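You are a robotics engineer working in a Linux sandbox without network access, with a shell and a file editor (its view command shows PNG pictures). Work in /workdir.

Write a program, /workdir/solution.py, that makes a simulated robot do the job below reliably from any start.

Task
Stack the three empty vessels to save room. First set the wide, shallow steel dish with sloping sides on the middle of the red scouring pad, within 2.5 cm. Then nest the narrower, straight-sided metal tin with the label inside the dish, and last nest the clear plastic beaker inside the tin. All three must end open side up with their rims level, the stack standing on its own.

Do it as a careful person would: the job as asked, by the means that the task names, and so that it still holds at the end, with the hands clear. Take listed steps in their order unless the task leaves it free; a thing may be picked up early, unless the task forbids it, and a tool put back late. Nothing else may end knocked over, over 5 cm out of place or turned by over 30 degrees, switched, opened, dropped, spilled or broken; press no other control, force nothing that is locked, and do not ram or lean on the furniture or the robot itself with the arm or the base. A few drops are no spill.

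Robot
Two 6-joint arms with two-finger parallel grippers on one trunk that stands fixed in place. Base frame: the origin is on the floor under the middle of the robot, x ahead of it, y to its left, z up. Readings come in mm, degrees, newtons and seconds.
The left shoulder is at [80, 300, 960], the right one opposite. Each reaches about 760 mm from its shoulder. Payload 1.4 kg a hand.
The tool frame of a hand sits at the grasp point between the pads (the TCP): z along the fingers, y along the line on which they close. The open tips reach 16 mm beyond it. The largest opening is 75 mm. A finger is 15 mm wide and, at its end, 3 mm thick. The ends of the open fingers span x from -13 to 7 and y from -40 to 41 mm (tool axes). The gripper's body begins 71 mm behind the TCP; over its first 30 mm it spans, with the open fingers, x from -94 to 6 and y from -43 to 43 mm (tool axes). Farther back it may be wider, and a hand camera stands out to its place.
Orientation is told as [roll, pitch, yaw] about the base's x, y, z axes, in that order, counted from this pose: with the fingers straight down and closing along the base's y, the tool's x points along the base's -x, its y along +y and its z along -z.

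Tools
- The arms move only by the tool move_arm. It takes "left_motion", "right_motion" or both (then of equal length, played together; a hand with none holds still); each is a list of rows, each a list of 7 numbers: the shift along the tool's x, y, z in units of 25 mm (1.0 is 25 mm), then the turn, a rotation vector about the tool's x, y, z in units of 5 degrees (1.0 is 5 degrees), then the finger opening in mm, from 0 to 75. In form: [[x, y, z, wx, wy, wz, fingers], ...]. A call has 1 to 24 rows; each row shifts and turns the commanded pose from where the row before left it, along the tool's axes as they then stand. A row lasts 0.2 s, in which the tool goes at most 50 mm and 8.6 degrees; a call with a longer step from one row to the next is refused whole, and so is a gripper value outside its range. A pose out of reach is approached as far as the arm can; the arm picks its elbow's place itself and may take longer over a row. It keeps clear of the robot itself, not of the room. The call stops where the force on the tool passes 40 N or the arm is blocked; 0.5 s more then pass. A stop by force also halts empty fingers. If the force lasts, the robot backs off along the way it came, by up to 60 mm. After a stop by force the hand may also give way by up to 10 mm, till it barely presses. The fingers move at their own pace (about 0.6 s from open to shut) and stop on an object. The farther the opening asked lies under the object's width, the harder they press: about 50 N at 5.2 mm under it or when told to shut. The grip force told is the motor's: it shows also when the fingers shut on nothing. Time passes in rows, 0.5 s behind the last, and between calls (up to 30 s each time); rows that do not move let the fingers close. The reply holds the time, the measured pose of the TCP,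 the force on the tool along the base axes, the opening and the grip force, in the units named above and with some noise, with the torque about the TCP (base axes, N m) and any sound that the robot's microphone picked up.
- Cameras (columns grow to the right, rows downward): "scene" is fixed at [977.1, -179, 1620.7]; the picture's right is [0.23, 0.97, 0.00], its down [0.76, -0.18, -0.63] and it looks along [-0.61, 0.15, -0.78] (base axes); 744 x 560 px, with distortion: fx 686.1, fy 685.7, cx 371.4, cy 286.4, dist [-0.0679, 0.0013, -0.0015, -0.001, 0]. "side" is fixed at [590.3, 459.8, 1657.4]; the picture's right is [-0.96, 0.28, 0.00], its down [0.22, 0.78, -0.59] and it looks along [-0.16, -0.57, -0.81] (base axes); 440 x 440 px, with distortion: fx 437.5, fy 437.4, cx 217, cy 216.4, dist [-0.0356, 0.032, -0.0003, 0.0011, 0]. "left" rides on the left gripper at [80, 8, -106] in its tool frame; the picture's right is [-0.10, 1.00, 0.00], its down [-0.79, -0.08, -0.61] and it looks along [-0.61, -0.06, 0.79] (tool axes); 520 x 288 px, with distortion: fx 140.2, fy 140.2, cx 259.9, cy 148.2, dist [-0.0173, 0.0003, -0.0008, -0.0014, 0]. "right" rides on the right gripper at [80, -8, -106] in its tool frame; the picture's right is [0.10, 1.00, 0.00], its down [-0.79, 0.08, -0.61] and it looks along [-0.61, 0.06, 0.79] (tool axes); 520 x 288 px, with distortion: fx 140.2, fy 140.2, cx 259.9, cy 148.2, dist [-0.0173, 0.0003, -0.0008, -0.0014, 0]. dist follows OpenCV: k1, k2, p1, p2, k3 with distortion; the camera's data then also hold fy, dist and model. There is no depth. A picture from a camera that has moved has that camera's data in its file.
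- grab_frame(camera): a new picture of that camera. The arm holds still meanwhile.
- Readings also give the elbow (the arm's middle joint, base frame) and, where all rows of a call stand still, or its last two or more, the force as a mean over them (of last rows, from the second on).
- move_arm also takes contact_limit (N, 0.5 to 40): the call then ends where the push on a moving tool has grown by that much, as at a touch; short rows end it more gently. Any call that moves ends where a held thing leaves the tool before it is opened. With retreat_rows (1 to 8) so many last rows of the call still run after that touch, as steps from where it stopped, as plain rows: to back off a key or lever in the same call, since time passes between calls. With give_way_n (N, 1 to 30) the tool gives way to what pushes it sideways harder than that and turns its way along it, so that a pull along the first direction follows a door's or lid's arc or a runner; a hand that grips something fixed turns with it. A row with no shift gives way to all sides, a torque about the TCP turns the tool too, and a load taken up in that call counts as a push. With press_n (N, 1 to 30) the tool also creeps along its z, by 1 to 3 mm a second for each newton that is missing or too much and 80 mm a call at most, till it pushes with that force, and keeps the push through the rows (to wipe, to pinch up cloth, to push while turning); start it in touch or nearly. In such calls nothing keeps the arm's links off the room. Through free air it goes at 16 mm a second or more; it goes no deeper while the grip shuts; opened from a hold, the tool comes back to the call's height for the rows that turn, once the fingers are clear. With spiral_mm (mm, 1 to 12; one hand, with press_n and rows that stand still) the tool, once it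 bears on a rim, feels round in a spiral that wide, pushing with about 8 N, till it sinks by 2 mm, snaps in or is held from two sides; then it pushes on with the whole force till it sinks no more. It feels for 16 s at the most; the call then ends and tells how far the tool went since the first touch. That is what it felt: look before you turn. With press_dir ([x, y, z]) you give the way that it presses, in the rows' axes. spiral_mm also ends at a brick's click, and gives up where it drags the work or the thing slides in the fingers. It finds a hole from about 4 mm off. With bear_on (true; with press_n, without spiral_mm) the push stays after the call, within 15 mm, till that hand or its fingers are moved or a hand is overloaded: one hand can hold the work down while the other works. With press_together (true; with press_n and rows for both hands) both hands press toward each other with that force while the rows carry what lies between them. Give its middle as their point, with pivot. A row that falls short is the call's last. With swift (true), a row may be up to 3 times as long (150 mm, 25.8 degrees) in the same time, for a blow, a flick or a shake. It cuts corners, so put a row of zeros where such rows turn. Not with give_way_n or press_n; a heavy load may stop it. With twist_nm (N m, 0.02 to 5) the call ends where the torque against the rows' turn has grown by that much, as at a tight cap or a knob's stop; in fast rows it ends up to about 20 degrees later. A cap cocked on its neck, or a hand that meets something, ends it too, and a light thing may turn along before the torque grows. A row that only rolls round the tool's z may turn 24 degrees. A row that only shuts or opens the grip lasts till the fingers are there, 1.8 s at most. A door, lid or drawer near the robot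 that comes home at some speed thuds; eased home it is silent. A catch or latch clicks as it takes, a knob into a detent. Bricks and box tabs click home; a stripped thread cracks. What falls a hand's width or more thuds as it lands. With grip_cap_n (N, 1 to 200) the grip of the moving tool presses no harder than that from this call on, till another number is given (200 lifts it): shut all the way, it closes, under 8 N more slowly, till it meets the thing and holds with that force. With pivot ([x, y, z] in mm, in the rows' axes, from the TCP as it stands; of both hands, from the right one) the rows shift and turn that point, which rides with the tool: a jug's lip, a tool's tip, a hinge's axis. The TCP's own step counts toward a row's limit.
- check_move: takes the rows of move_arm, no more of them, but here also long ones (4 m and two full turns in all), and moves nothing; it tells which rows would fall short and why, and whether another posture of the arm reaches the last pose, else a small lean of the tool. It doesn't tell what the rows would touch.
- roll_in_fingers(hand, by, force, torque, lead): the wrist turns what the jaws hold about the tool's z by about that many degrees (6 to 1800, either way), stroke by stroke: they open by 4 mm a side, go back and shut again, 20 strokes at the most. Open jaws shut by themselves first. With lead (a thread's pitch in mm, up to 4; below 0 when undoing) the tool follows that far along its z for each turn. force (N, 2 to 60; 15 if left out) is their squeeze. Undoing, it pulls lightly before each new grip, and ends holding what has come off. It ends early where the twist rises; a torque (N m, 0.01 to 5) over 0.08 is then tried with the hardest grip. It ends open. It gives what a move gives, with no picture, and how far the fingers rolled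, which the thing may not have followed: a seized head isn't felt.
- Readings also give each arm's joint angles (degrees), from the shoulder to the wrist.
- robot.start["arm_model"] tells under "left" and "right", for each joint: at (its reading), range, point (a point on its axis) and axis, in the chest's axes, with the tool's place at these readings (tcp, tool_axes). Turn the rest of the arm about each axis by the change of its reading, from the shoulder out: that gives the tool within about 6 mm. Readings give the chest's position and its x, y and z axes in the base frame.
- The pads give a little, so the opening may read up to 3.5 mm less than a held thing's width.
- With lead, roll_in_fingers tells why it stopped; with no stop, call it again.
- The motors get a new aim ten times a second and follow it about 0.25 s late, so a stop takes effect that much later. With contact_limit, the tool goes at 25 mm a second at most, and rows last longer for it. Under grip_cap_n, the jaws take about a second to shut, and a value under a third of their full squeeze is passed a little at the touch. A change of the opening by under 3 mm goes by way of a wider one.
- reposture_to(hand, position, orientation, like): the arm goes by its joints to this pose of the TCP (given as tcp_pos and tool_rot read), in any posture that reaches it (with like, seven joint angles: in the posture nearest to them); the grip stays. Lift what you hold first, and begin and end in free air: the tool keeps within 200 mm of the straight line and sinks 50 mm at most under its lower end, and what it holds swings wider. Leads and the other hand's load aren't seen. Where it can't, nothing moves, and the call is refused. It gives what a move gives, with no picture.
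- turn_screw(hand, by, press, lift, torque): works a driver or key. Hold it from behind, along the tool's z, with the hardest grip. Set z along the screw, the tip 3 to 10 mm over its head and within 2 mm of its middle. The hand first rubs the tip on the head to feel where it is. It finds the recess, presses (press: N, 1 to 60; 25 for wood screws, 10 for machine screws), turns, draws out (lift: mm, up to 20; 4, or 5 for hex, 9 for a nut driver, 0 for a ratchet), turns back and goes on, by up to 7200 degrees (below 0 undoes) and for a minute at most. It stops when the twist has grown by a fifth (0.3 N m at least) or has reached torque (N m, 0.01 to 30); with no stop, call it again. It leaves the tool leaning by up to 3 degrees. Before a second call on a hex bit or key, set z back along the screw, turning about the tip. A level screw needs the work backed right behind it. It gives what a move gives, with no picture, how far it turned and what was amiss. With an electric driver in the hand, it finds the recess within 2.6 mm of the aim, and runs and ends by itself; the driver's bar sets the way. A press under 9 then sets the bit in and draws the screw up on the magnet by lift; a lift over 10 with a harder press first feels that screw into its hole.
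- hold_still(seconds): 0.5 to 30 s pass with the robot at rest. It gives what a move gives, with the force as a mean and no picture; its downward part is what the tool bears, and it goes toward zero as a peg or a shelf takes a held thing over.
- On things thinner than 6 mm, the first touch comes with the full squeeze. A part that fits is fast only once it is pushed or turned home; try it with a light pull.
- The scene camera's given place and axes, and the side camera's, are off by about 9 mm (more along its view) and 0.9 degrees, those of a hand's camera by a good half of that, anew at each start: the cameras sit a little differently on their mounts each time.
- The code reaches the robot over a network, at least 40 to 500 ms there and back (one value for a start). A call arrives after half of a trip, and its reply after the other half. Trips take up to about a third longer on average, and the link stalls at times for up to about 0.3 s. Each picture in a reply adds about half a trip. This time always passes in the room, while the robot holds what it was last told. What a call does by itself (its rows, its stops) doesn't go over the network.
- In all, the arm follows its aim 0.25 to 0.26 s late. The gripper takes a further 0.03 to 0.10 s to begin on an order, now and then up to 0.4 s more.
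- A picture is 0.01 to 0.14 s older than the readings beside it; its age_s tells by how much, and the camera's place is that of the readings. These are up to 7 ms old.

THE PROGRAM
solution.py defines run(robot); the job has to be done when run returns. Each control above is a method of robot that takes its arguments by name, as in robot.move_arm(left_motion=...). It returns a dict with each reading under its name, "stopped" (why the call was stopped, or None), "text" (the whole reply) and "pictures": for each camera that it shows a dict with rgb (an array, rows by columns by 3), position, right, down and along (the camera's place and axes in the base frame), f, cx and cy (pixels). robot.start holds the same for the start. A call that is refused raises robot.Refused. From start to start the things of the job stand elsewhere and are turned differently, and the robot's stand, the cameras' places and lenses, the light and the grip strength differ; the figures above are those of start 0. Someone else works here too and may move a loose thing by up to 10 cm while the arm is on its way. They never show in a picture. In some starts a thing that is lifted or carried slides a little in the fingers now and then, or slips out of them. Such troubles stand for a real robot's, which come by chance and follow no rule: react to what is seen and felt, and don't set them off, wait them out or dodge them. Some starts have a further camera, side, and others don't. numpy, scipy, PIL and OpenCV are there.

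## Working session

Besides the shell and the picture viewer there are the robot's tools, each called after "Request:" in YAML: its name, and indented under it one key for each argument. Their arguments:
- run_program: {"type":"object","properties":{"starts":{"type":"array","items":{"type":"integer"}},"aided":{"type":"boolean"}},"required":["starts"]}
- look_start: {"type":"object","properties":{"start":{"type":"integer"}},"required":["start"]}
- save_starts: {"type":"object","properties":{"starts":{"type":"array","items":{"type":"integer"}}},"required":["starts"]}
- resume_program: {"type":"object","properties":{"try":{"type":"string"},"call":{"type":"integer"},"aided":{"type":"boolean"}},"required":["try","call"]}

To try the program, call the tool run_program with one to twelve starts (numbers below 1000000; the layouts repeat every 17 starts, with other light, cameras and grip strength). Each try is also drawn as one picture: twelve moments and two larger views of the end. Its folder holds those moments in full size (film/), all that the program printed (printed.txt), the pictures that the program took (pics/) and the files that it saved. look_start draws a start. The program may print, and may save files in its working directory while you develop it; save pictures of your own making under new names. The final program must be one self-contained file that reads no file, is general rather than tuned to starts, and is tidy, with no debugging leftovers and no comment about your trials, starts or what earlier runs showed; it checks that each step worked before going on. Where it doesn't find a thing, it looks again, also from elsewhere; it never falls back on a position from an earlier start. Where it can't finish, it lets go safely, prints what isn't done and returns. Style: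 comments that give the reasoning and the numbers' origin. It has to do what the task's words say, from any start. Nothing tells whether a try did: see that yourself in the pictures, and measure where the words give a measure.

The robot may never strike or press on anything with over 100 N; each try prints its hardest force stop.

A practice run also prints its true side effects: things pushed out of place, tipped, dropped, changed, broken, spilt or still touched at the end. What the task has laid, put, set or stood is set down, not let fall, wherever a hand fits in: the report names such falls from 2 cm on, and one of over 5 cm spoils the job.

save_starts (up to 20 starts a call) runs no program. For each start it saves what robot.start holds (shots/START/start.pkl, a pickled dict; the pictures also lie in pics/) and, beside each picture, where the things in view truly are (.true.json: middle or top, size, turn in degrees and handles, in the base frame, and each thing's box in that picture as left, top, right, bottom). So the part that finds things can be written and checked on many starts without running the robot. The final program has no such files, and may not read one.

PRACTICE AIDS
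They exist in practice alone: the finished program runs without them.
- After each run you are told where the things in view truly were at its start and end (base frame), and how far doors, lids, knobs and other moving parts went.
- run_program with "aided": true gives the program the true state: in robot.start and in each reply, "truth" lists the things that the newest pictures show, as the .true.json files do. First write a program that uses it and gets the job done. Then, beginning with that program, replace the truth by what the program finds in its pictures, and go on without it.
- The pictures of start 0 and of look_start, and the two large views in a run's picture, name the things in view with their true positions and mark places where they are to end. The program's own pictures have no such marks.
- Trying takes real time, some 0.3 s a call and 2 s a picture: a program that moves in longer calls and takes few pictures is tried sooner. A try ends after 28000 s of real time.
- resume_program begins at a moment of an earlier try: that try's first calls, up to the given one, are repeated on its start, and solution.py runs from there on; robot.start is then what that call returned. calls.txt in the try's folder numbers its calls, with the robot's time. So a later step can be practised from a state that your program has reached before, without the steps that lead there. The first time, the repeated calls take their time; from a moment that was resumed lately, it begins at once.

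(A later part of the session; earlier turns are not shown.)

```bash
cd /workdir; wc -l src/*.py; cat src/g_job.py
```

```text
  103 src/a_head.py
  133 src/b_models.py
  183 src/c_view.py
  189 src/d_arm.py
  106 src/e_map.py
  133 src/f_plan.py
  352 src/g_job.py
  160 src/vis0.py
   92 src/z_dev.py
 1451 total
# -------------------------------------------------------------------- the job

STEPS = ((DISH, PAD), (TIN, DISH), (BEAKER, TIN))


class Job:
    def __init__(self, robot):
        self.robot = robot
        self.arms = [Arm(robot, "left"), Arm(robot, "right")]
        self.things = {}
        self.footholds = []
        self.camera_shifts = {}
        self.busy = None
        self.askew, self.tilt_limit = set(), 5

    # ---- moving about

    def travel(self, arm, goal):
        arm.follow(route(arm, goal, self.things), pace=20 if arm.load else 30)

    def park(self, arm):
        """Draw the hand back from the counter, out of the other's way and of the cameras' sight."""
        heading = 15 * arm.outward
        goal = shift(*arm.base) @ spin(0, 0, heading) @ shift(280, 0, 20) @ attitude(0, 25)
        if gap(arm.pose, goal)[0] > 40:
            self.travel(arm, goal)

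    def overlook(self, arm):
        """Look down on the hand's half of the counter, from 80 mm above the tallest vessel."""
        arm.opening = 75.0
        high = shift(*origin(arm.pose)[:2], 965) @ attitude(arm.heading(arm.pose), 20)
        arm.follow([high, shift(500, 250 * arm.outward, 965) @ attitude(-7 * arm.outward, 5)], pace=30)
        # Here the dark fingers stand out against the counter.
        arm.calibrate()
        return arm.look()

    # ---- mapping

    def survey(self, from_above):
        """Map the counter with the fixed cameras, and if asked with those of the hands as well."""
        views = {}
        for arm in self.arms:
            if from_above:
                views[arm.hand] = self.overlook(arm)
            self.park(arm)
        for camera in ("side", "scene"):
            if camera in self.robot.start["pictures"]:
                views[camera] = View(self.robot.grab_frame(camera=camera)["pictures"][camera])
        self.chart(views)

    def chart(self, views):
        believed = {model: pose for model, pose in self.things.items() if model in VESSELS}
        pads = {camera: find_block(view, PAD, AREA, believed) for camera, view in views.items()}
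        pads = {camera: pose for camera, pose in pads.items() if pose is not None}
        if not pads:
            self.things = without(self.things, PAD)
            return
        # Each camera is some 15 mm off in its own way, so the views are laid over each other at the pad.
        # The first map lies at their mean; later ones keep to it by the last camera in the list.
        lead = list(pads)[-1]
        if lead not in self.camera_shifts:
            middle = np.mean([origin(pose) for pose in pads.values()], axis=0)
            self.camera_shifts[lead] = shift(*middle - origin(pads[lead]))
        things = {PAD: self.camera_shifts[lead] @ pads[lead]}
        aligned = [(views[camera].moved(shift(*origin(things[PAD]) - origin(pad)) @ views[camera].pose),
                    12 if camera in ("side", "scene") else 24) for camera, pad in reversed(pads.items())]
        things, _ = find_vessels(aligned, things, believed)
        for view, _ in aligned:
            brush = None if BRUSH in things else view.spot(BRUSH, AREA, things)
            if brush is not None:
                things[BRUSH] = brush
        self.things = things
        self.footholds += [origin(pose) for pose in things.values()
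                           if all(norm((origin(pose) - old)[:2]) > 25 for old in self.footholds)]

    def missing(self):
        return [model.name for model in (PAD, *VESSELS) if model not in self.things]

    def seated(self, vessel, support):
        pose, goal = self.things[vessel], seat(vessel, support, self.things)
        # The dish may lie 25 mm off, less what the map may be wrong; the others have no more room than this.
        return apart(pose, goal) < 19 and abs(pose[2, 3] - goal[2, 3]) < 5 and vessel not in self.askew

    def next_move(self):
        """The vessel to move and its support (None: put it aside), or None when all is done."""
        for k, (vessel, support) in enumerate(STEPS):
            if not self.seated(vessel, support):
                for other in reversed(VESSELS[k + 1:]):
                    if any(overlap(other, self.things[other], vessel, self.things[x]) for x in (vessel, support)):
                        return other, None
                return vessel, support
        return None

    # ---- looking closely

    def search(self, arm, view, model, guess, offsets, lean):
        """A thing's pose in a hand's view and its score; `lean` is the doubt about the hand's tilt."""
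        others = without(self.things, model)
        if arm.load:
            others[arm.load] = arm.pose @ arm.held
        return view.find(model, guess, offsets, (3 * lean,) * 3 + (lean,) * 3, others)

    def sight(self, arm, view, model, first):
        """Find a thing of the map in a hand's view and register the arm by it; tells if it was moved."""
        known = self.things[model]
        # After a long way the readings may be 35 mm and 7 degrees off, after a short one a third of that.
        slack, heights, lean = (36, range(-24, 25, 8), 3.5) if first else (12, (-8, 0, 8), 1.5)
        seen, score = self.search(arm, view, model, known, disc(slack, heights), lean)
        if score < 0.5:
            # Someone may have moved it, by up to 100 mm, but not into a neighbour.
            guess, offsets = known, disc(100 + slack, heights)
            for other, pose in without(self.things, PAD, BRUSH, arm.load).items():
                if apart(pose, known) > 25:
                    offsets = offsets[norm((origin(known) + offsets - origin(pose))[:, :2], axis=1) > other.radius]
            if model is PAD:
                guess, offsets = view.spot(PAD, AREA, without(self.things, arm.load)), disc(36, heights)
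            if guess is not None:
                elsewhere, better = self.search(arm, view, model, guess, offsets, lean)
                # The more places are tried, the better the best of them fits by chance.
                if better > max(score, 0.37) + 0.08:
                    seen, score = elsewhere, better
        if score < 0.35:
            raise Trouble(f"the {arm.hand} camera does not see the {model.name}")
        moved = apart(seen, known) > slack + 8
        if moved:
            known = located(levelled(seen) if model is PAD else known, np.r_[origin(seen)[:2], known[2, 3]])
            self.things[model] = known
        arm.register(seen, known)
        return moved

    def check_load(self, arm, view):
        """See that the vessel is still in the fingers, and how it lies there; tells if it has swung."""
        if arm.width < 1.5:
            raise Trouble(f"the {arm.load.name} is not in the fingers")
        view = view.moved(arm.mount)
        # It can slide along the pads and turn between them; a curved wall also rolls a little on them.
        for slide, turn in ((6, 6), (18, 36)):
            span, starts = np.arange(-slide, slide + 1, 3), []
            offsets = grid(span, [0], span).reshape(-1, 3)
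            for roll, angle in itertools.product((-5, 0, 5), range(-turn, turn + 1, 6)):
                guess = spin(*roll * arm.held[:3, 0]) @ spin(0, angle, 0) @ arm.held
                scores = view.scan(arm.load, guess, offsets, {})
                starts.append((scores.max(), shift(*offsets[scores.argmax()]) @ guess))
            starts = [arm.held] + [guess for _, guess in sorted(starts, key=lambda x: -x[0])[:5]]
            fits = [view.fit(arm.load, guess, (3, 2, 3, 3, 4, 3), {}, pivot=np.zeros(3)) for guess in starts]
            # Of fits that are about as good, the one with the least change is believed.
            held, score = max(fits, key=lambda fit: fit[1] - 0.004 * sum(gap(fit[0], arm.held)))
            if score > 0.42:
                break
        if score < 0.3:
            raise Trouble(f"the {arm.load.name} does not show in the fingers")
        swing, arm.held = tilt(inv(arm.held) @ held), held
        return swing > 6

    def check_level(self, arm):
        """Draw the hand back and look at the tin, which can rest askew on the dish's sloping wall."""
        arm.follow([arm.pose @ shift(0, 0, -70)])
        seen, score = arm.look().find(TIN, self.things[TIN], disc(9), (4, 4, 4, 5, 5, 5), without(self.things, TIN))
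        # The tilt is seen to about 2 degrees; each new try makes do with a little more.
        if score > 0.4 and tilt(seen) > self.tilt_limit:
            print(f"The tin lies {tilt(seen):.0f} degrees askew.")
            self.askew, self.tilt_limit = {TIN}, self.tilt_limit + 2

    # ---- picking and placing

    def approach(self, arm, grip):
        """Bring the open fingers over a vessel by sight; gives the hand's pose to grip it, or None if it was moved."""
        vessel, arm.opening = grip.vessel, grip.opening
        _, turned = stance(arm, grip.tool, grip.opening, self.things[vessel], 0, self.things)
        goal = turned @ grip.tool
        # From behind the fingers' line and a little above, the whole vessel is in view.
        self.travel(arm, shift(0, 0, 35) @ goal @ shift(0, 0, -70))
        if self.sight(arm, arm.look(), vessel, first=True) or arm.stretch(goal) > arm.FULL_STRETCH:
            return None
        arm.settle(shift(0, 0, 38) @ goal, within=4)  # the tips are 15 mm above the rim
        return None if self.sight(arm, arm.look(), vessel, first=False) else goal

    def pick(self, arm, grip, goal):
        vessel = grip.vessel
        arm.settle(shift(0, 0, 30) @ goal)
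        arm.follow([goal], pace=8)
        arm.settle(goal, within=3)
        if gap(arm.pose, goal)[0] > 8:
            raise Trouble(f"the fingers do not get round the {vessel.name}")
        held = inv(arm.pose) @ goal @ inv(grip.tool)
        arm.set_fingers(0)
        narrowest, widest = (2.5, 12) if grip.side else (50, 66)
        if not narrowest < arm.width < widest:
            raise Trouble(f"the fingers closed to {arm.width} mm, which is not the {vessel.name}")
        # Closing has drawn the vessel into the middle between the pads.
        arm.load, arm.held = vessel, shift(0, inv(grip.tool)[1, 3] - held[1, 3], 0) @ held
        self.busy, self.askew = (arm, arm.offset, arm.lean), self.askew - {vessel}
        arm.rise(rise_over(vessel, self.things[vessel], self.things) + HEADROOM - 8)
        self.check_load(arm, arm.look())

    def hang_over(self, arm, place, short=0):
        """Carry the load above a place, or stop short of it and as far to the side.

        Gives the load's pose at the place, turned to suit the arm, and its rise.
        """
        rise = rise_over(arm.load, place, self.things)
        _, turned = stance(arm, inv(arm.held), arm.width, place, rise, without(self.things, arm.load))
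        if turned is None:
            raise Trouble(f"the {arm.hand} hand does not get the {arm.load.name} to its place")
        side = np.sign((inv(turned) @ arm.pose)[1, 3])
        self.travel(arm, turned @ shift(-short, side * short, rise + HEADROOM - 8) @ inv(arm.held))
        return turned, rise

    def stack(self, arm, support):
        """Bring the load level over the middle of its support, by sight, and set it down."""
        vessel = arm.load
        for _ in range(4):
            # From right above, the tall beaker leaves only half of the tin in the picture.
            goal, rise = self.hang_over(arm, seat(vessel, support, self.things), 85 if vessel is BEAKER else 0)
            view = arm.look()
            if not self.check_load(arm, view) | self.sight(arm, view, support, first=True):
                break
        else:
            raise Trouble(f"the {vessel.name} or the {support.name} does not keep still")
        over = shift(0, 0, rise) @ goal
        if vessel is BEAKER:
            arm.follow([shift(0, 0, 10) @ over @ inv(arm.held)])
        for _ in range(6):
            arm.settle(over @ inv(arm.held))
            view = arm.look()
            self.check_load(arm, view)
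            seen, score = self.search(arm, view, support, self.things[support], disc(9), 1.0)
            if score > 0.2:  # so near to the expected place, half of an outline will do
                arm.register(seen, self.things[support])
            load = arm.pose @ arm.held
            # The tin has 6 mm of room in the dish and stays as tilted as it is put in.
            exact = 2.0 if vessel is TIN else 4.0
            if apart(load, over) < exact and tilt(load) < 0.75 * exact:
                break
        if apart(load, over) > 2.5 * exact or tilt(load) > 2 * exact:
            raise Trouble(f"the {vessel.name} does not come to lie over the {support.name}")
        self.set_down(arm, goal)

    def set_down(self, arm, goal):
        """Lower the load until it is borne, let go and lift the fingers clear.

        The force readings drown in friction, but a borne hand falls behind its command.
        """
        vessel, target = arm.load, goal @ inv(arm.held)
        height, behind = arm.pose[2, 3] - target[2, 3], 0.0
        while behind < (3 if height < 3 else 5):
            if height < -25:
                raise Trouble(f"nothing bears the {vessel.name}")
            if height > 12 and behind < 2:  # it surely hangs free
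                step = min(height - 6, 15)
                arm.follow([shift(0, 0, height - step) @ target], pace=6)
            else:
                # Pressed straight down, the soft arm would creep outward.
                step = 3
                arm.press(np.r_[np.clip((origin(target) - origin(arm.pose))[:2] / 2, -1, 1), -step])
            sunk = height - (arm.pose[2, 3] - target[2, 3])
            # Sticking joints alone leave up to a fifth of a step.
            height, behind = height - sunk, max(behind + 0.8 * step - sunk, 0)
        if height > 16:
            arm.rise(20)
            raise Trouble(f"the {vessel.name} met something {height:.0f} mm above its place")
        arm.relax()
        self.things[vessel], arm.load = goal, None
        arm.set_fingers(min(arm.width + 20, 72))
        arm.rise(40)

    def put_aside(self, arm, near):
        """Stand the load on the free place that is nearest to a pose and within the arm's reach."""
        for place in sorted(free_places(arm.load, self.things, self.footholds), key=lambda place: apart(place, near)):
            if stance(arm, inv(arm.held), arm.width, place, 12, without(self.things, arm.load))[0] < 40:
                goal, _ = self.hang_over(arm, place)
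                return self.set_down(arm, goal)
        raise Trouble(f"there is no free place for the {arm.load.name}")

    def plan(self, vessel, support):
        """Arm and grip for a move, and the free place to go to if it cannot go to the support."""
        things = self.things
        goal = support and seat(vessel, support, things)
        cost, arm, grip = best_grip(self.arms, vessel, goal, things) if support else (np.inf, None, None)
        # Handing a vessel on by way of the counter is worth it only where the direct way is tight.
        best = cost - 45, arm, grip, None
        if cost > 45:
            for place in free_places(vessel, things, self.footholds):
                if apart(place, things[vessel]) > 40:
                    cost, arm, grip = best_grip(self.arms, vessel, place, things)
                    if support and cost < best[0]:
                        cost += best_grip(self.arms, vessel, goal, {**things, vessel: place})[0]
                    best = min(best, (cost + 0.01 * apart(place, things[vessel]), arm, grip, place), key=lambda x: x[0])
        if best[1] is None:
            raise Trouble(f"no hand can move the {vessel.name} to its place")
        return best[1:]

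    def move(self, vessel, support):
        for _ in range(4):
            arm, grip, place = self.plan(vessel, support)
            for other in self.arms:
                if other is not arm:
                    self.park(other)
            self.busy = arm, arm.offset, arm.lean
            goal = self.approach(arm, grip)
            if goal is not None:
                break
        else:
            raise Trouble(f"the {vessel.name} does not stay in its place")
        print(f"The {arm.hand} hand takes the {vessel.name} " + ("aside." if place is not None else f"to the {support.name}."))
        self.pick(arm, grip, goal)
        if place is None:
            self.stack(arm, support)
            if vessel is not DISH:
                self.check_level(arm)
        else:
            self.put_aside(arm, place)
        self.busy = None

    def recover(self):
        """After trouble: stand whatever is still held on the counter, and lift the hand clear."""
        if self.busy:
            # A wrong sighting may have been the cause, so the last proven registration counts again.
            arm, arm.offset, arm.lean = self.busy
            if arm.load:
                arm.set_fingers(0)  # a stop halts the fingers, so the width tells only now
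            if arm.load and arm.width > 1.5:
                self.put_aside(arm, self.things[arm.load])
            else:
                arm.load = None
                arm.set_fingers(min(arm.width + 20, 75))
                arm.rise(40)
            self.busy = None

    def work(self):
        """Returns what is left undone, or None."""
        # Three moves do the job; the rest are for handing on and for setting things right.
        for turn in range(12):
            try:
                self.recover()
                self.survey(from_above=turn == 0)
                if self.missing():
                    self.survey(from_above=True)
                if self.missing():
                    return "not found, or not upright: " + ", ".join(self.missing())
                move = self.next_move()
                if move is None:
                    return None
                self.move(*move)
            except Trouble as trouble:
                print(f"Trouble: {trouble}.")
        return "gave up"


def run(robot):
    undone = Job(robot).work()
    print(f"Not done: {undone}." if undone else "The three vessels are stacked on the pad.")
```

```bash
cd /workdir; cat src/a_head.py src/b_models.py
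```

```text
"""Stack a steel dish, a tin and a beaker on a scouring pad.

The fixed cameras map the counter. The arms read their own pose only to some
millimetres and degrees, so near a thing each hand is guided by its own camera,
which sees the fingers, the load and the target in one picture. After every
move the counter is mapped anew, and the next move follows from that map.

Lengths are in mm and angles in degrees. A pose is a 4 x 4 matrix.
"""
import copy
import itertools
from dataclasses import dataclass

import cv2
import numpy as np
from numpy.linalg import inv, norm

COUNTER = 800.0  # height of the work top, as measured
UP = np.array([0.0, 0.0, 1.0])


class Trouble(Exception):
    """A step did not go as planned; the counter has to be mapped again."""


# ------------------------------------------------------------------ geometry

def unit(v):
    return v / (norm(v, axis=-1, keepdims=True) + 1e-12)


def shift(*by):
    pose = np.eye(4)
    pose[:3, 3] = by
    return pose


def spin(*rotation_vector):
    pose = np.eye(4)
    pose[:3, :3] = cv2.Rodrigues(np.radians(np.array(rotation_vector, float)))[0]
    return pose


def rotation_of(pose):
    """The rotation vector of a pose that is turned by less than half a turn."""
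    r = pose[:3, :3]
    sine = np.array([r[2, 1] - r[1, 2], r[0, 2] - r[2, 0], r[1, 0] - r[0, 1]]) / 2
    return unit(sine) * np.degrees(np.arctan2(norm(sine), (np.trace(r) - 1) / 2))


def origin(pose):
    return pose[:3, 3]


def located(pose, position):
    """The same orientation at another position."""
    return shift(*(position - origin(pose))) @ pose


def carry(pose, points):
    return points @ pose[:3, :3].T + origin(pose)


def tilt(pose):
    return np.degrees(np.arccos(np.clip(pose[2, 2], -1, 1)))


def levelled(pose):
    """The pose turned about its origin, the shortest way, until its z points up."""
    return located(spin(*unit(np.cross(pose[:3, 2], UP)) * tilt(pose)) @ pose, origin(pose))


def gap(a, b):
    """The distance and the angle between two poses."""
    return norm(origin(a) - origin(b)), norm(rotation_of(inv(a) @ b))


def apart(a, b):
    """The horizontal distance between two poses."""
    return norm((origin(a) - origin(b))[:2])


def between(a, b, share):
    turned = a @ spin(*share * rotation_of(inv(a) @ b))
    return located(turned, origin(a) + share * (origin(b) - origin(a)))


def grid(xs, ys, zs):
    return np.stack(np.meshgrid(xs, ys, zs, indexing="ij"), -1).astype(float)


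def disc(radius, heights=(0,)):
    """Offsets 3 mm apart within a horizontal radius, at each of these heights."""
    span = np.arange(-radius, radius + 1, 3)
    offsets = grid(span, span, heights).reshape(-1, 3)
    return offsets[norm(offsets[:, :2], axis=1) <= radius + 2]


def evenly(count):
    """A column of numbers spread evenly between -1 and 1."""
    return ((np.arange(count) + 0.5) / count * 2 - 1)[:, None]


# -------------------------------------------------------------------- models
# A model's outline(eye) gives points on the edges that it shows to a camera at
# `eye`, their tangents (both in the model's frame), and how each point looks:
UNSEEN = 0
EDGE = 1   # a step of brightness or colour, of either sign
GLEAM = 2  # a thin bright line, as on a steel rim
TINT = 3   # the border of clear plastic: whatever lies behind it looks bluer


@dataclass(frozen=True)
class Vessel:
    """An open cone; its frame lies in the middle of the rim, z up."""
    name: str
    radius: float  # outside, at the rim
    foot: float    # outside, at the bottom
    height: float
    lip: float     # along the middle of the rim
    floor: float   # inside, at the bottom
    clear: bool

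    def outline(self, eye, density=1):
        eye = eye[..., None, :]
        high = eye[..., 2:]
        near = unit(eye * [1, 1, 0])
        side = np.cross(UP, near)
        slope = (self.radius - self.foot) / self.height
        # The outer wall faces the eye within this angle to either side.
        facing = np.arccos(np.clip((self.radius + slope * high) / norm(eye[..., :2], axis=-1, keepdims=True), -1, 1))

        def ring(angle, radius, depth):
            c, s = np.cos(angle), np.sin(angle)
            return radius * (c * near + s * side) - depth * UP, c * side - s * near

        wall = (TINT if self.clear else EDGE) * (facing > 0.3)
        parts = [(*ring(facing * evenly(14 * density), self.foot, self.height), wall)]
        for sign in (-1, 1):
            depth = self.height * (0.5 + 0.45 * evenly(8 * density))
            flank, _ = ring(sign * facing, self.radius - slope * depth, depth)
            parts.append((flank, unit(flank[..., -1:, :] - flank[..., :1, :]), wall))
        around = np.pi * evenly(32 * density)
        in_front = np.abs(around) < facing
        if self.clear:  # only its silhouette shows
            parts.append((*ring(around, self.lip, 0), TINT * (in_front ^ (high > 0))))
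        else:
            parts.append((*ring(around, self.lip, 0.5), GLEAM * (in_front | (high > 0))))
            depth = self.height - 1.5
            bottom, tangents = ring(np.pi * evenly(16 * density), self.floor, depth)
            in_mouth = bottom + (eye - bottom) * depth / np.maximum(high + depth, 1)
            parts.append((bottom, tangents, EDGE * (high > 0) * (norm(in_mouth, axis=-1, keepdims=True) < self.lip - 4)))
        points, tangents, looks = (np.concatenate(x, -2) for x in zip(*(np.broadcast_arrays(*p) for p in parts)))
        return points, tangents, looks[..., 0]

    def hides(self, eye, points):
        """Whether the line of sight to each point crosses the wall or the bottom."""
        ray = points - eye
        slope = (self.radius - self.foot) / self.height
        start, growth = self.radius + slope * eye[2], slope * ray[..., 2]
        a = (ray[..., :2] ** 2).sum(-1) - growth ** 2
        b = ray[..., :2] @ eye[:2] - start * growth
        square = b * b - a * (eye[:2] @ eye[:2] - start ** 2)
        hidden = (norm(points[..., :2], axis=-1) < self.foot) & (points[..., 2] < 3 - self.height)
        for sign in (-1, 1):
            t = (sign * np.sqrt(np.abs(square)) - b) / (a + 1e-9)
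            z = eye[2] + t * ray[..., 2]
            # 2 mm are added at both ends, since an edge blurs over its neighbours.
            hidden |= (square > 0) & (t > 0) & (t < 1) & (z < 2) & (z > -self.height - 2)
        return hidden


def polyline(corners, spacing):
    """Points along straight edges, kept off the corners, and their tangents."""
    points, tangents = [], []
    for a, b in zip(corners[:-1], corners[1:]):
        count = int(np.ceil(norm(b - a) / spacing))
        points.append((a + b) / 2 + 0.45 * evenly(count) * (b - a))
        tangents.append(np.tile(unit(b - a), (count, 1)))
    return np.concatenate(points), np.concatenate(tangents)


@dataclass(frozen=True)
class Block:
    """A box; its frame lies in the middle of its top, x along its length."""
    name: str
    length: float
    width: float
    height: float
    hue: tuple  # log(red / green) and log(green / blue), less those of the room

    @property
    def radius(self):
        return np.hypot(self.length, self.width) / 2

    def covers(self, points):
        return (np.abs(points[..., :2]) < [self.length / 2, self.width / 2]).all(-1)

    def outline(self, eye, density=1):
        corners = np.array([[1, 1, 0], [-1, 1, 0], [-1, -1, 0], [1, -1, 0], [1, 1, 0]])
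        points, tangents = polyline(corners * [self.length, self.width, 0] / 2, 10 / density)
        # Where a side faces the eye, its lower edge borders on the counter.
        facing = ((eye[..., None, :] - points) * np.cross(tangents, UP)).sum(-1, keepdims=True) > 0
        points = points - facing * self.height * UP
        return points, np.broadcast_to(tangents, points.shape), np.full(points.shape[:-1], EDGE)


@dataclass(frozen=True)
class Fingers:
    """The two fingers as their own camera sees them, in the tool frame."""
    opening: float

    # One finger, traced in hand pictures: up the inner edge and down the outer one.
    # y counts outward from the face of the pad.
    TRACE = np.array([[-35.3, 0, -25], [-13.8, 0, 8], [3, -1.9, 12],
                      [7, 2, 12], [7, 5.5, -10], [7, 18.4, -41], [7, 23.3, -55]])

    def edges(self):
        return [(self.TRACE + [0, self.opening / 2, 0]) * [1, sign, 1] for sign in (-1, 1)]

    def outline(self, eye, density=1):
        lines = [polyline(part, 4 / density) for edge in self.edges() for part in (edge[:3], edge[3:])]
        points, tangents = (np.concatenate(x) for x in zip(*lines))
        points = np.broadcast_to(points, eye.shape[:-1] + points.shape)
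        return points, np.broadcast_to(tangents, points.shape), np.full(points.shape[:-1], EDGE)


# The sizes are measured; the inner ones are fitted to the edges in close pictures.
DISH = Vessel("dish", radius=51.5, foot=41.5, height=40.5, lip=51.0, floor=40.2, clear=False)
TIN = Vessel("tin", radius=43.3, foot=42.5, height=55.0, lip=43.9, floor=40.0, clear=False)
BEAKER = Vessel("beaker", radius=30.5, foot=25.5, height=85.0, lip=30.5, floor=26.0, clear=True)
PAD = Block("pad", length=147.0, width=97.0, height=9.0, hue=(0.8, -0.05))
BRUSH = Block("brush", length=95.0, width=36.0, height=34.0, hue=(0.25, 0.3))
VESSELS = (DISH, TIN, BEAKER)
```

```bash
cd /workdir; cat src/c_view.py src/d_arm.py
```

```text
# -------------------------------------------------------------------- vision

def camera_pose(picture):
    pose = shift(*picture["position"])
    u, _, v = np.linalg.svd(np.array([picture[k] for k in ("right", "down", "along")]).T)
    pose[:3, :3] = u @ v  # the axes come rounded
    return pose


class View:
    """A picture, its camera, and the search for models in it by their edges.

    Steel and clear plastic hardly differ from the counter in colour, so only
    the direction of edges is judged, whatever their sign and strength.
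    """

    def __init__(self, picture):
        self.pose = camera_pose(picture)
        self.focal = np.array([picture["f"], picture.get("fy", picture["f"])])
        self.middle = np.array([picture["cx"], picture["cy"]])
        self.distortion = picture.get("dist", np.zeros(5))
        self.size = np.array(picture["rgb"].shape[1::-1])
        self.usable = np.zeros(self.size[::-1], np.uint8)
        self.usable[3:-3, 3:-3] = 1
        # Logarithms turn lighting and colour cast into offsets; 20 tames the grain in the dark.
        red, green, blue = cv2.split(np.log(picture["rgb"].astype(np.float32) + 20))
        self.hues = cv2.GaussianBlur(cv2.merge([red - green, green - blue]), (0, 0), 0.8)
        self.hues -= np.median(self.hues, axis=(0, 1))
        # Brightness, and the blue-green tint that sets off the beaker (and, reversed, the pad).
        layers = cv2.merge([cv2.GaussianBlur((red + green + blue) / 3, (0, 0), 0.6),
                            cv2.GaussianBlur(1.5 * ((green + blue) / 2 - red), (0, 0), 1.0)])
        self.brightness = layers[..., 0].copy()
        dx, dy = (cv2.Sobel(layers, cv2.CV_32F, *order, scale=1 / 8) for order in ((1, 0), (0, 1)))
        xx, yy, xy = (cv2.GaussianBlur((a * b).sum(2), (0, 0), 0.8) for a, b in ((dx, dx), (dy, dy), (dx, dy)))
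        self.slopes = cv2.merge([xx + yy, xx - yy, 2 * xy])
        # The smoothest quarter of a picture shows its grain; an edge has to be 2.5 times as steep.
        self.faint = 2.5 ** 2 * float(np.percentile(xx + yy, 25)) + 1e-6
        self.tints = cv2.merge([dx[..., 1], dy[..., 1]])
        self.pale = 2.5 ** 2 * float(np.percentile((self.tints ** 2).sum(2), 25)) + 0.006 ** 2

    def moved(self, pose):
        """The same picture with its camera at another pose, or in another frame."""
        view = copy.copy(self)
        view.pose = pose
        return view

    def project(self, points):
        seen = carry(inv(self.pose), points)
        # The clip keeps points beside and behind the camera out of the picture.
        x, y = (np.clip(seen[..., k] / np.maximum(seen[..., 2], 1e-3), -2.2, 2.2) for k in (0, 1))
        k1, k2, p1, p2, k3 = self.distortion
        r = x * x + y * y
        gain = np.clip(1 + r * (k1 + r * (k2 + r * k3)), 0.7, 1.3)
        return np.stack([x * gain + 2 * p1 * x * y + p2 * (r + 2 * x * x),
                         y * gain + 2 * p2 * x * y + p1 * (r + 2 * y * y)], -1) * self.focal + self.middle

    @staticmethod
    def sample(image, pixels):
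        rows = pixels.reshape(-1, *pixels.shape[-2:]).astype(np.float32)
        return cv2.remap(image, rows, None, cv2.INTER_LINEAR).reshape(*pixels.shape[:-1], -1)

    def in_sight(self, points, pixels, others):
        clear = self.sample(self.usable, pixels)[..., 0] > 0
        for vessel, pose in others.items():
            if isinstance(vessel, Vessel):
                clear &= ~vessel.hides(carry(inv(pose), origin(self.pose)), carry(inv(pose), points))
        return clear

    def trace(self, model, pose, others, density=1, offsets=np.zeros(3)):
        """The outline's points, pixels and normals, which are in sight, and how many have to be.

        Less than 60 % of an outline is too little to go by, so the rest counts against it.
        """
        points, tangents, looks = model.outline(carry(inv(pose), origin(self.pose) - offsets), density)
        points = carry(pose, points) + offsets[..., None, :]
        pixels = self.project(points)
        normals = unit(self.project(points + tangents @ pose[:3, :3].T) - pixels)[..., ::-1] * [1, -1]
        normals *= np.sign(((pixels.mean(-2, keepdims=True) - pixels) * normals).sum(-1, keepdims=True))  # inward
        least = 0.6 * (looks > UNSEEN).sum(-1) + 1e-6
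        looks = looks * self.in_sight(points, pixels, others)
        return points, pixels, normals, looks, np.maximum((looks > UNSEEN).sum(-1), least)

    def judge(self, strands, normals, looks):
        """How well the slope of the picture runs across the outline (-1 to 1), and how steep it is.

        The slope is the mean over `strands`, which are arrays of pixels side by side.
        """
        x, y = normals[..., 0], normals[..., 1]
        if (looks == TINT).any():
            slope = np.mean([self.sample(self.tints, pixels) for pixels in strands], 0)
            inward = slope[..., 0] * x + slope[..., 1] * y
            return (inward / np.sqrt((slope ** 2).sum(-1) + self.pale)) ** 3, inward
        slope = np.mean([self.sample(self.slopes, pixels) for pixels in strands], 0)
        across = slope[..., 1] * (x * x - y * y) + slope[..., 2] * 2 * x * y  # less what runs along it
        return across / (slope[..., 0] + self.faint), slope[..., 0] + across

    def scan(self, model, pose, offsets, others):
        """How well the picture's edges run along the outline (-1 to 1), for each offset of the pose."""
        scores = []
        for some in np.array_split(offsets.reshape(-1, 3), offsets.size // 6000 + 1):
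            _, pixels, normals, looks, needed = self.trace(model, pose, others, offsets=some)
            scores.append(((looks > UNSEEN) * self.judge([pixels], normals, looks)[0]).sum(-1) / needed)
        return np.concatenate(scores).reshape(offsets.shape[:-1])

    def nearest_edges(self, pixels, normals, looks, reach):
        """For each pixel the way along its normal to the likeliest edge or gleam, and its quality."""
        ways = np.arange(-np.ceil(2 * reach + 3), np.ceil(2 * reach + 3) + 0.1, 0.5)
        normals = normals[:, None]
        strands = [pixels[:, None] + ways[:, None] * normals + k * normals[..., ::-1] * [1, -1] for k in (-1, 0, 1)]
        agreement, steepness = self.judge(strands, normals, looks)
        quality = np.clip(agreement, 0, 1) * (looks > UNSEEN)[:, None]
        # A gleam has two edges; its middle is where it outshines its surroundings most.
        brightness = np.mean([self.sample(self.brightness, pixels)[..., 0] for pixels in strands], 0)
        shine = np.exp(brightness - brightness.mean(1, keepdims=True))
        shine = cv2.GaussianBlur(shine, (9, 1), 1.4) - cv2.GaussianBlur(shine, (15, 1), 2.8)
        gleams = (looks == GLEAM)[:, None]
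        quality *= np.where(gleams, np.clip(shine / (0.5 * self.faint ** 0.5), 0, 1), 1)
        strength = np.where(gleams, shine, cv2.GaussianBlur(steepness, (5, 1), 1.0))
        before, here, after = strength[:, :-2], strength[:, 1:-1], strength[:, 2:]
        quality = quality[:, 1:-1] * (here >= before) * (here > after)
        # A parabola through three samples places the peak between them.
        ways = ways[1:-1] + 0.25 * np.clip((before - after) / np.minimum(before - 2 * here + after, -1e-12), -2, 2)
        best = np.arange(len(pixels)), (quality * np.exp(-0.5 * (ways / reach) ** 2)).argmax(1)
        return ways[best], quality[best]

    def fit(self, model, guess, doubt, others, pivot=None):
        """Draw a model's outline onto the edges; gives its pose and a score from 0 to 1.

        `doubt` holds the standard deviations of the guess: along the three axes,
        and about them through `pivot`.
        """
        pivot = origin(guess) if pivot is None else pivot
        stiffness = 1 / np.array(doubt, float) ** 2
        change = np.zeros(6)

        def changed():
            return shift(*pivot + change[:3]) @ spin(*change[3:]) @ shift(*-pivot) @ guess

        for reach in (3, 3, 2, 2, 1.5, 1, 1, 1):  # pixels; from catching to polishing
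            points, pixels, normals, looks, needed = self.trace(model, changed(), others, density=2)
            way, quality = self.nearest_edges(pixels, normals, looks, reach)
            pull = np.stack([((self.project(points + 0.1 * e) - pixels) * normals).sum(1) / 0.1 for e in np.eye(3)], 1)
            effect = np.c_[pull, np.radians(np.cross(points - pivot - change[:3], pull))]
            miss = way
            for _ in range(3):  # edges that do not agree with the rest lose their say
                weighted = effect.T * (quality / (1 + (miss / (0.6 * reach)) ** 2) ** 2)
                step = np.linalg.solve(weighted @ effect + np.diag(stiffness), weighted @ way - stiffness * change)
                miss = way - effect @ step
            change += step
        score = (quality * np.exp(-0.5 * (miss / 0.8) ** 2)).sum() / needed
        return changed(), score

    def find(self, model, guess, offsets, doubt, others):
        """Fit a model from the three best separate offsets; gives the best pose and its score."""
        scores = self.scan(model, guess, offsets, others)
        fits = []
        for _ in range(3):
            best = offsets[scores.argmax()]
            fits.append(self.fit(model, shift(*best) @ guess, doubt, others))
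            scores[norm(offsets - best, axis=1) < 9] = -1
        return max(fits, key=lambda fit: fit[1])

    def spot(self, block, area, others):
        """Where on the counter the block's outline holds most of its colour, or None."""
        places = area[:, :, 0] + (COUNTER + block.height) * UP
        pixels = self.project(places)
        hues = self.sample(self.hues, pixels)
        # At least half as saturated as the block, and within 25 degrees of its hue.
        along = hues @ unit(np.array(block.hue))
        coloured = (along > 0.5 * norm(block.hue)) & (along > 0.9 * norm(hues, axis=-1))
        votes = (np.where(coloured, 1, -0.3) * self.in_sight(places, pixels, others)).astype(np.float32)
        cell = norm(places[1, 0] - places[0, 0])
        span = cell * np.arange(-(block.radius // cell), block.radius // cell + 1)
        found = []
        for yaw in range(0, 180, 4):
            stamp = block.covers(carry(spin(0, 0, -yaw), grid(span, span, [0])[:, :, 0])).astype(np.float32)
            share = cv2.filter2D(votes, -1, stamp / stamp.sum(), borderType=cv2.BORDER_CONSTANT)
            found.append((share.max(), yaw, places.reshape(-1, 3)[share.argmax()]))
        share, yaw, place = max(found, key=lambda x: x[0])
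        # With the dish on it, a third of the pad is left to see.
        return shift(*place) @ spin(0, 0, yaw) if share > 0.12 else None


# ----------------------------------------------------------------------- arms

FINGERS_DOWN = np.diag([-1.0, 1.0, -1.0, 1.0])


def attitude(heading, pitch, roll=0.0):
    """The hand turned to a heading, its fingers raised forward from straight down."""
    return spin(0, 0, heading) @ spin(roll, 0, 0) @ spin(0, -pitch, 0) @ FINGERS_DOWN


class Arm:
    """One arm, moved in the frame of the map.

    Its readings differ from the map by a shift and a turn of the hand, which
    are renewed whenever its camera sees a thing of the map.
    """

    JOINTS = [0, 1, 3, 4, 5, 6]  # the third reading is a dummy
    # Friction leaves a turning joint this far behind its command (measured).
    PLAY = np.array([0.17, 0.8, 0.5, 0.35, 0.2, 0.25])
    # From shoulder to wrist. The elbow comes to its stop at 509, and the readings are wrong from there on.
    FULL_STRETCH = 503.0

    def __init__(self, robot, hand):
        self.robot, self.hand = robot, hand
        self.outward = 1 if hand == "left" else -1
        model, chest = robot.start["arm_model"][hand], robot.start["chest position"]
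        self.axes = unit(np.array(model["axis"])[self.JOINTS])
        self.points = np.array(model["point"])[self.JOINTS] + chest
        self.zero = np.array(model["at"])[self.JOINTS]
        self.tcp = np.add(model["tcp"], chest)
        self.base = self.points[0] * [1, 1, 0] + self.points[1] * UP
        self.offset, self.lean = np.zeros(3), np.eye(4)
        self.take_readings(robot.start)
        self.command = self.reading  # where the rows sent so far add up to
        self.sag = np.zeros(6)  # how far each joint stays off its command, friction aside
        self.opening = 75.0
        self.given_mount = inv(self.reading) @ camera_pose(robot.start["pictures"][hand])
        self.mount = self.given_mount
        self.load, self.held = None, None  # the vessel in the fingers, and its pose in the tool frame

    def take_readings(self, reply):
        roll, pitch, yaw = reply[f"{self.hand}_tool_rot"]
        self.reading = (shift(*reply[f"{self.hand}_tcp_pos"])
                        @ spin(0, 0, yaw) @ spin(0, pitch, 0) @ spin(roll, 0, 0) @ FINGERS_DOWN)
        self.joints = np.array(reply[f"{self.hand}_joint angles"])[self.JOINTS]
        self.width = reply[f"{self.hand}_gripper_width"]

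    @property
    def pose(self):
        return shift(*self.offset) @ self.reading @ self.lean

    def as_read(self, pose):
        return shift(*-self.offset) @ pose @ inv(self.lean)

    def register(self, seen, known):
        """Correct the readings so that a thing seen at one pose lies at its pose on the map."""
        askew = inv(known) @ seen
        true = located(known @ levelled(askew), origin(known)) @ inv(seen) @ self.pose
        self.offset = origin(true) - origin(self.reading)
        self.lean = located(inv(self.reading) @ true, np.zeros(3))

    def heading(self, pose):
        x, y, _ = origin(pose) - self.base
        return np.degrees(np.arctan2(y, x))

    def stretch(self, pose):
        """The distance from shoulder to wrist that a pose needs.

        By the arm model, the last two axes cross at (-44, 0, -166) in the tool frame, the wrist
        lies 74 further back in the arm's plane, and the shoulder 20 ahead of the first axis.
        """
        read = self.as_read(pose)
        crossing = carry(read, np.array([-44.0, 0.0, -166.0])) - self.base
        ahead = unit(crossing * [1, 1, 0])
        fingers = unit(ahead * (read[:3, 2] @ ahead) + UP * read[2, 2])
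        return norm(crossing - 74 * fingers - 20 * ahead)

    def within_reach(self, pose):
        while self.stretch(pose) > self.FULL_STRETCH:
            pose = shift(*unit(self.base - origin(pose))) @ pose
        return pose

    def jacobian(self, joints):
        """How the tool shifts and turns for a degree of each joint."""
        link, axes, points = np.eye(4), [], []
        for axis, point, angle in zip(self.axes, self.points, joints - self.zero):
            axes.append(link[:3, :3] @ axis)
            points.append(carry(link, point))
            link = link @ shift(*point) @ spin(*axis * angle) @ shift(*-point)
        return np.c_[np.radians(np.cross(axes, carry(link, self.tcp) - np.array(points))), axes].T

    def turns(self, start, goal, joints):
        """The turns of the joints from one pose to another close by."""
        return np.linalg.solve(self.jacobian(joints), np.r_[origin(goal) - origin(start), rotation_of(goal @ inv(start))])

    def leading(self, pose, joints, lead):
        """The command that lies ahead of a pose by these turns of the joints."""
        way = self.jacobian(joints) @ lead
        return located(spin(*way[3:]) @ pose, origin(pose) + way[:3])

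    def send(self, commands):
        """Command poses, one a row, and wait for the arm to come to rest."""
        rows = []
        for command in [*commands, commands[-1]]:
            step, self.command = inv(self.command) @ command, command
            rows.append([*(origin(step) / 25).tolist(), *(rotation_of(step) / 5).tolist(), self.opening])
        for first in range(0, len(rows), 24):
            try:
                reply = self.robot.move_arm(**{f"{self.hand}_motion": rows[first:first + 24]})
            except self.robot.Refused as refusal:
                reply = {"stopped": str(refusal)}
            else:
                self.take_readings(reply)
            if reply["stopped"]:
                self.command = self.reading
                raise Trouble(f"the {self.hand} arm was stopped: {reply['stopped']}")

    def follow(self, path, pace=20.0):
        """Go through poses in straight lines, by about `pace` and 4 degrees a row.

        Each joint's command leads by its play, in the way that the joint turns;
        otherwise the hand would stay 20 mm behind after every reversal.
        """
        corners = [self.reading] + [self.as_read(self.within_reach(pose)) for pose in path]
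        times = np.cumsum([0] + [max(way / pace, angle / 4, 1e-6) for way, angle in map(gap, corners, corners[1:])])
        # Start and stop are eased over three rows; after a jerk the joints stick anywhere in their play.
        speeds = np.convolve(np.ones(int(times[-1]) + 1), np.ones(3))
        before, joints, moving = self.reading, self.joints, np.zeros(6)
        lead, commands = self.turns(self.reading, self.command, joints), []
        for time in np.cumsum(speeds) / speeds.sum() * times[-1]:
            leg, share = divmod(min(np.interp(time, times, np.arange(len(times))), len(path) - 1e-9), 1)
            pose = between(corners[int(leg)], corners[int(leg) + 1], share)
            turn = self.turns(before, pose, joints)
            # A turn of a quarter of the play takes all of it up; less is not worth waking the joint for.
            lead += (self.sag + np.sign(turn) * self.PLAY - lead) * np.minimum(4 * np.abs(turn) / self.PLAY, 1)
            before, joints, moving = pose, joints + turn, np.clip(moving + turn / self.PLAY, -1, 1)
            commands.append(self.leading(pose, joints, lead))
        self.send(commands)
        lag = self.turns(self.reading, self.command, self.joints)
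        self.sag += 0.6 * (np.abs(moving) == 1) * (lag - moving * self.PLAY - self.sag)

    def settle(self, goal, within=2.0):
        """Go to a pose nearby, and make up for what the soft joints leave of the way."""
        goal = self.within_reach(goal)
        for share in (1, 0.75, 0.5):  # a stretched arm overshoots
            way, angle = gap(self.pose, goal)
            if way < within and angle < within / 3:
                break
            self.follow([between(self.pose, goal, share)], pace=10)

    def rise(self, height):
        self.follow([shift(0, 0, height) @ self.pose], pace=10)

    def press(self, way):
        """Shift the command, whether or not the hand can follow; 2 mm that it cannot make about 1 N."""
        self.send([shift(*way * share) @ self.command for share in (0.5, 1)])

    def relax(self):
        """Take back what the command lies beyond a thing that the hand bears on; the hand stays."""
        relaxed = self.leading(self.reading, self.joints, self.sag)
        self.send([between(self.command, relaxed, share) for share in (0.25, 0.5, 0.75, 1)])

    def set_fingers(self, opening):
        self.opening = float(opening)
        self.send([self.command] * 2)

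    def look(self):
        """A view from the hand's camera, with the hand itself masked."""
        picture = self.robot.grab_frame(camera=self.hand)["pictures"][self.hand]
        # The arm may have crept on since the last reading; the camera's pose tells where to.
        self.reading = camera_pose(picture) @ inv(self.given_mount)
        view = View(picture).moved(self.mount)
        body = grid([-94, 6], [-45, 45], [-110, -55]).reshape(-1, 3)
        mask = np.zeros_like(view.usable)
        for corners in (body, *Fingers(self.width).edges()):
            cv2.fillConvexPoly(mask, cv2.convexHull(view.project(corners).round().astype(np.int32)), 1)
        view.usable &= 1 - cv2.dilate(mask, np.ones((5, 5), np.uint8))
        return view.moved(self.pose @ self.mount)

    def calibrate(self):
        """Find how the camera truly sits (about 5 mm and 0.5 degrees off) from the open fingers."""
        view = View(self.robot.grab_frame(camera=self.hand)["pictures"][self.hand]).moved(self.given_mount)
        offsets = disc(15, range(-15, 16, 3))
        fingers, score = view.find(Fingers(self.width), np.eye(4), offsets, (5, 5, 5, 0.6, 0.6, 0.6), {})
        if score > 0.5:
            self.mount = inv(fingers) @ self.given_mount
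```

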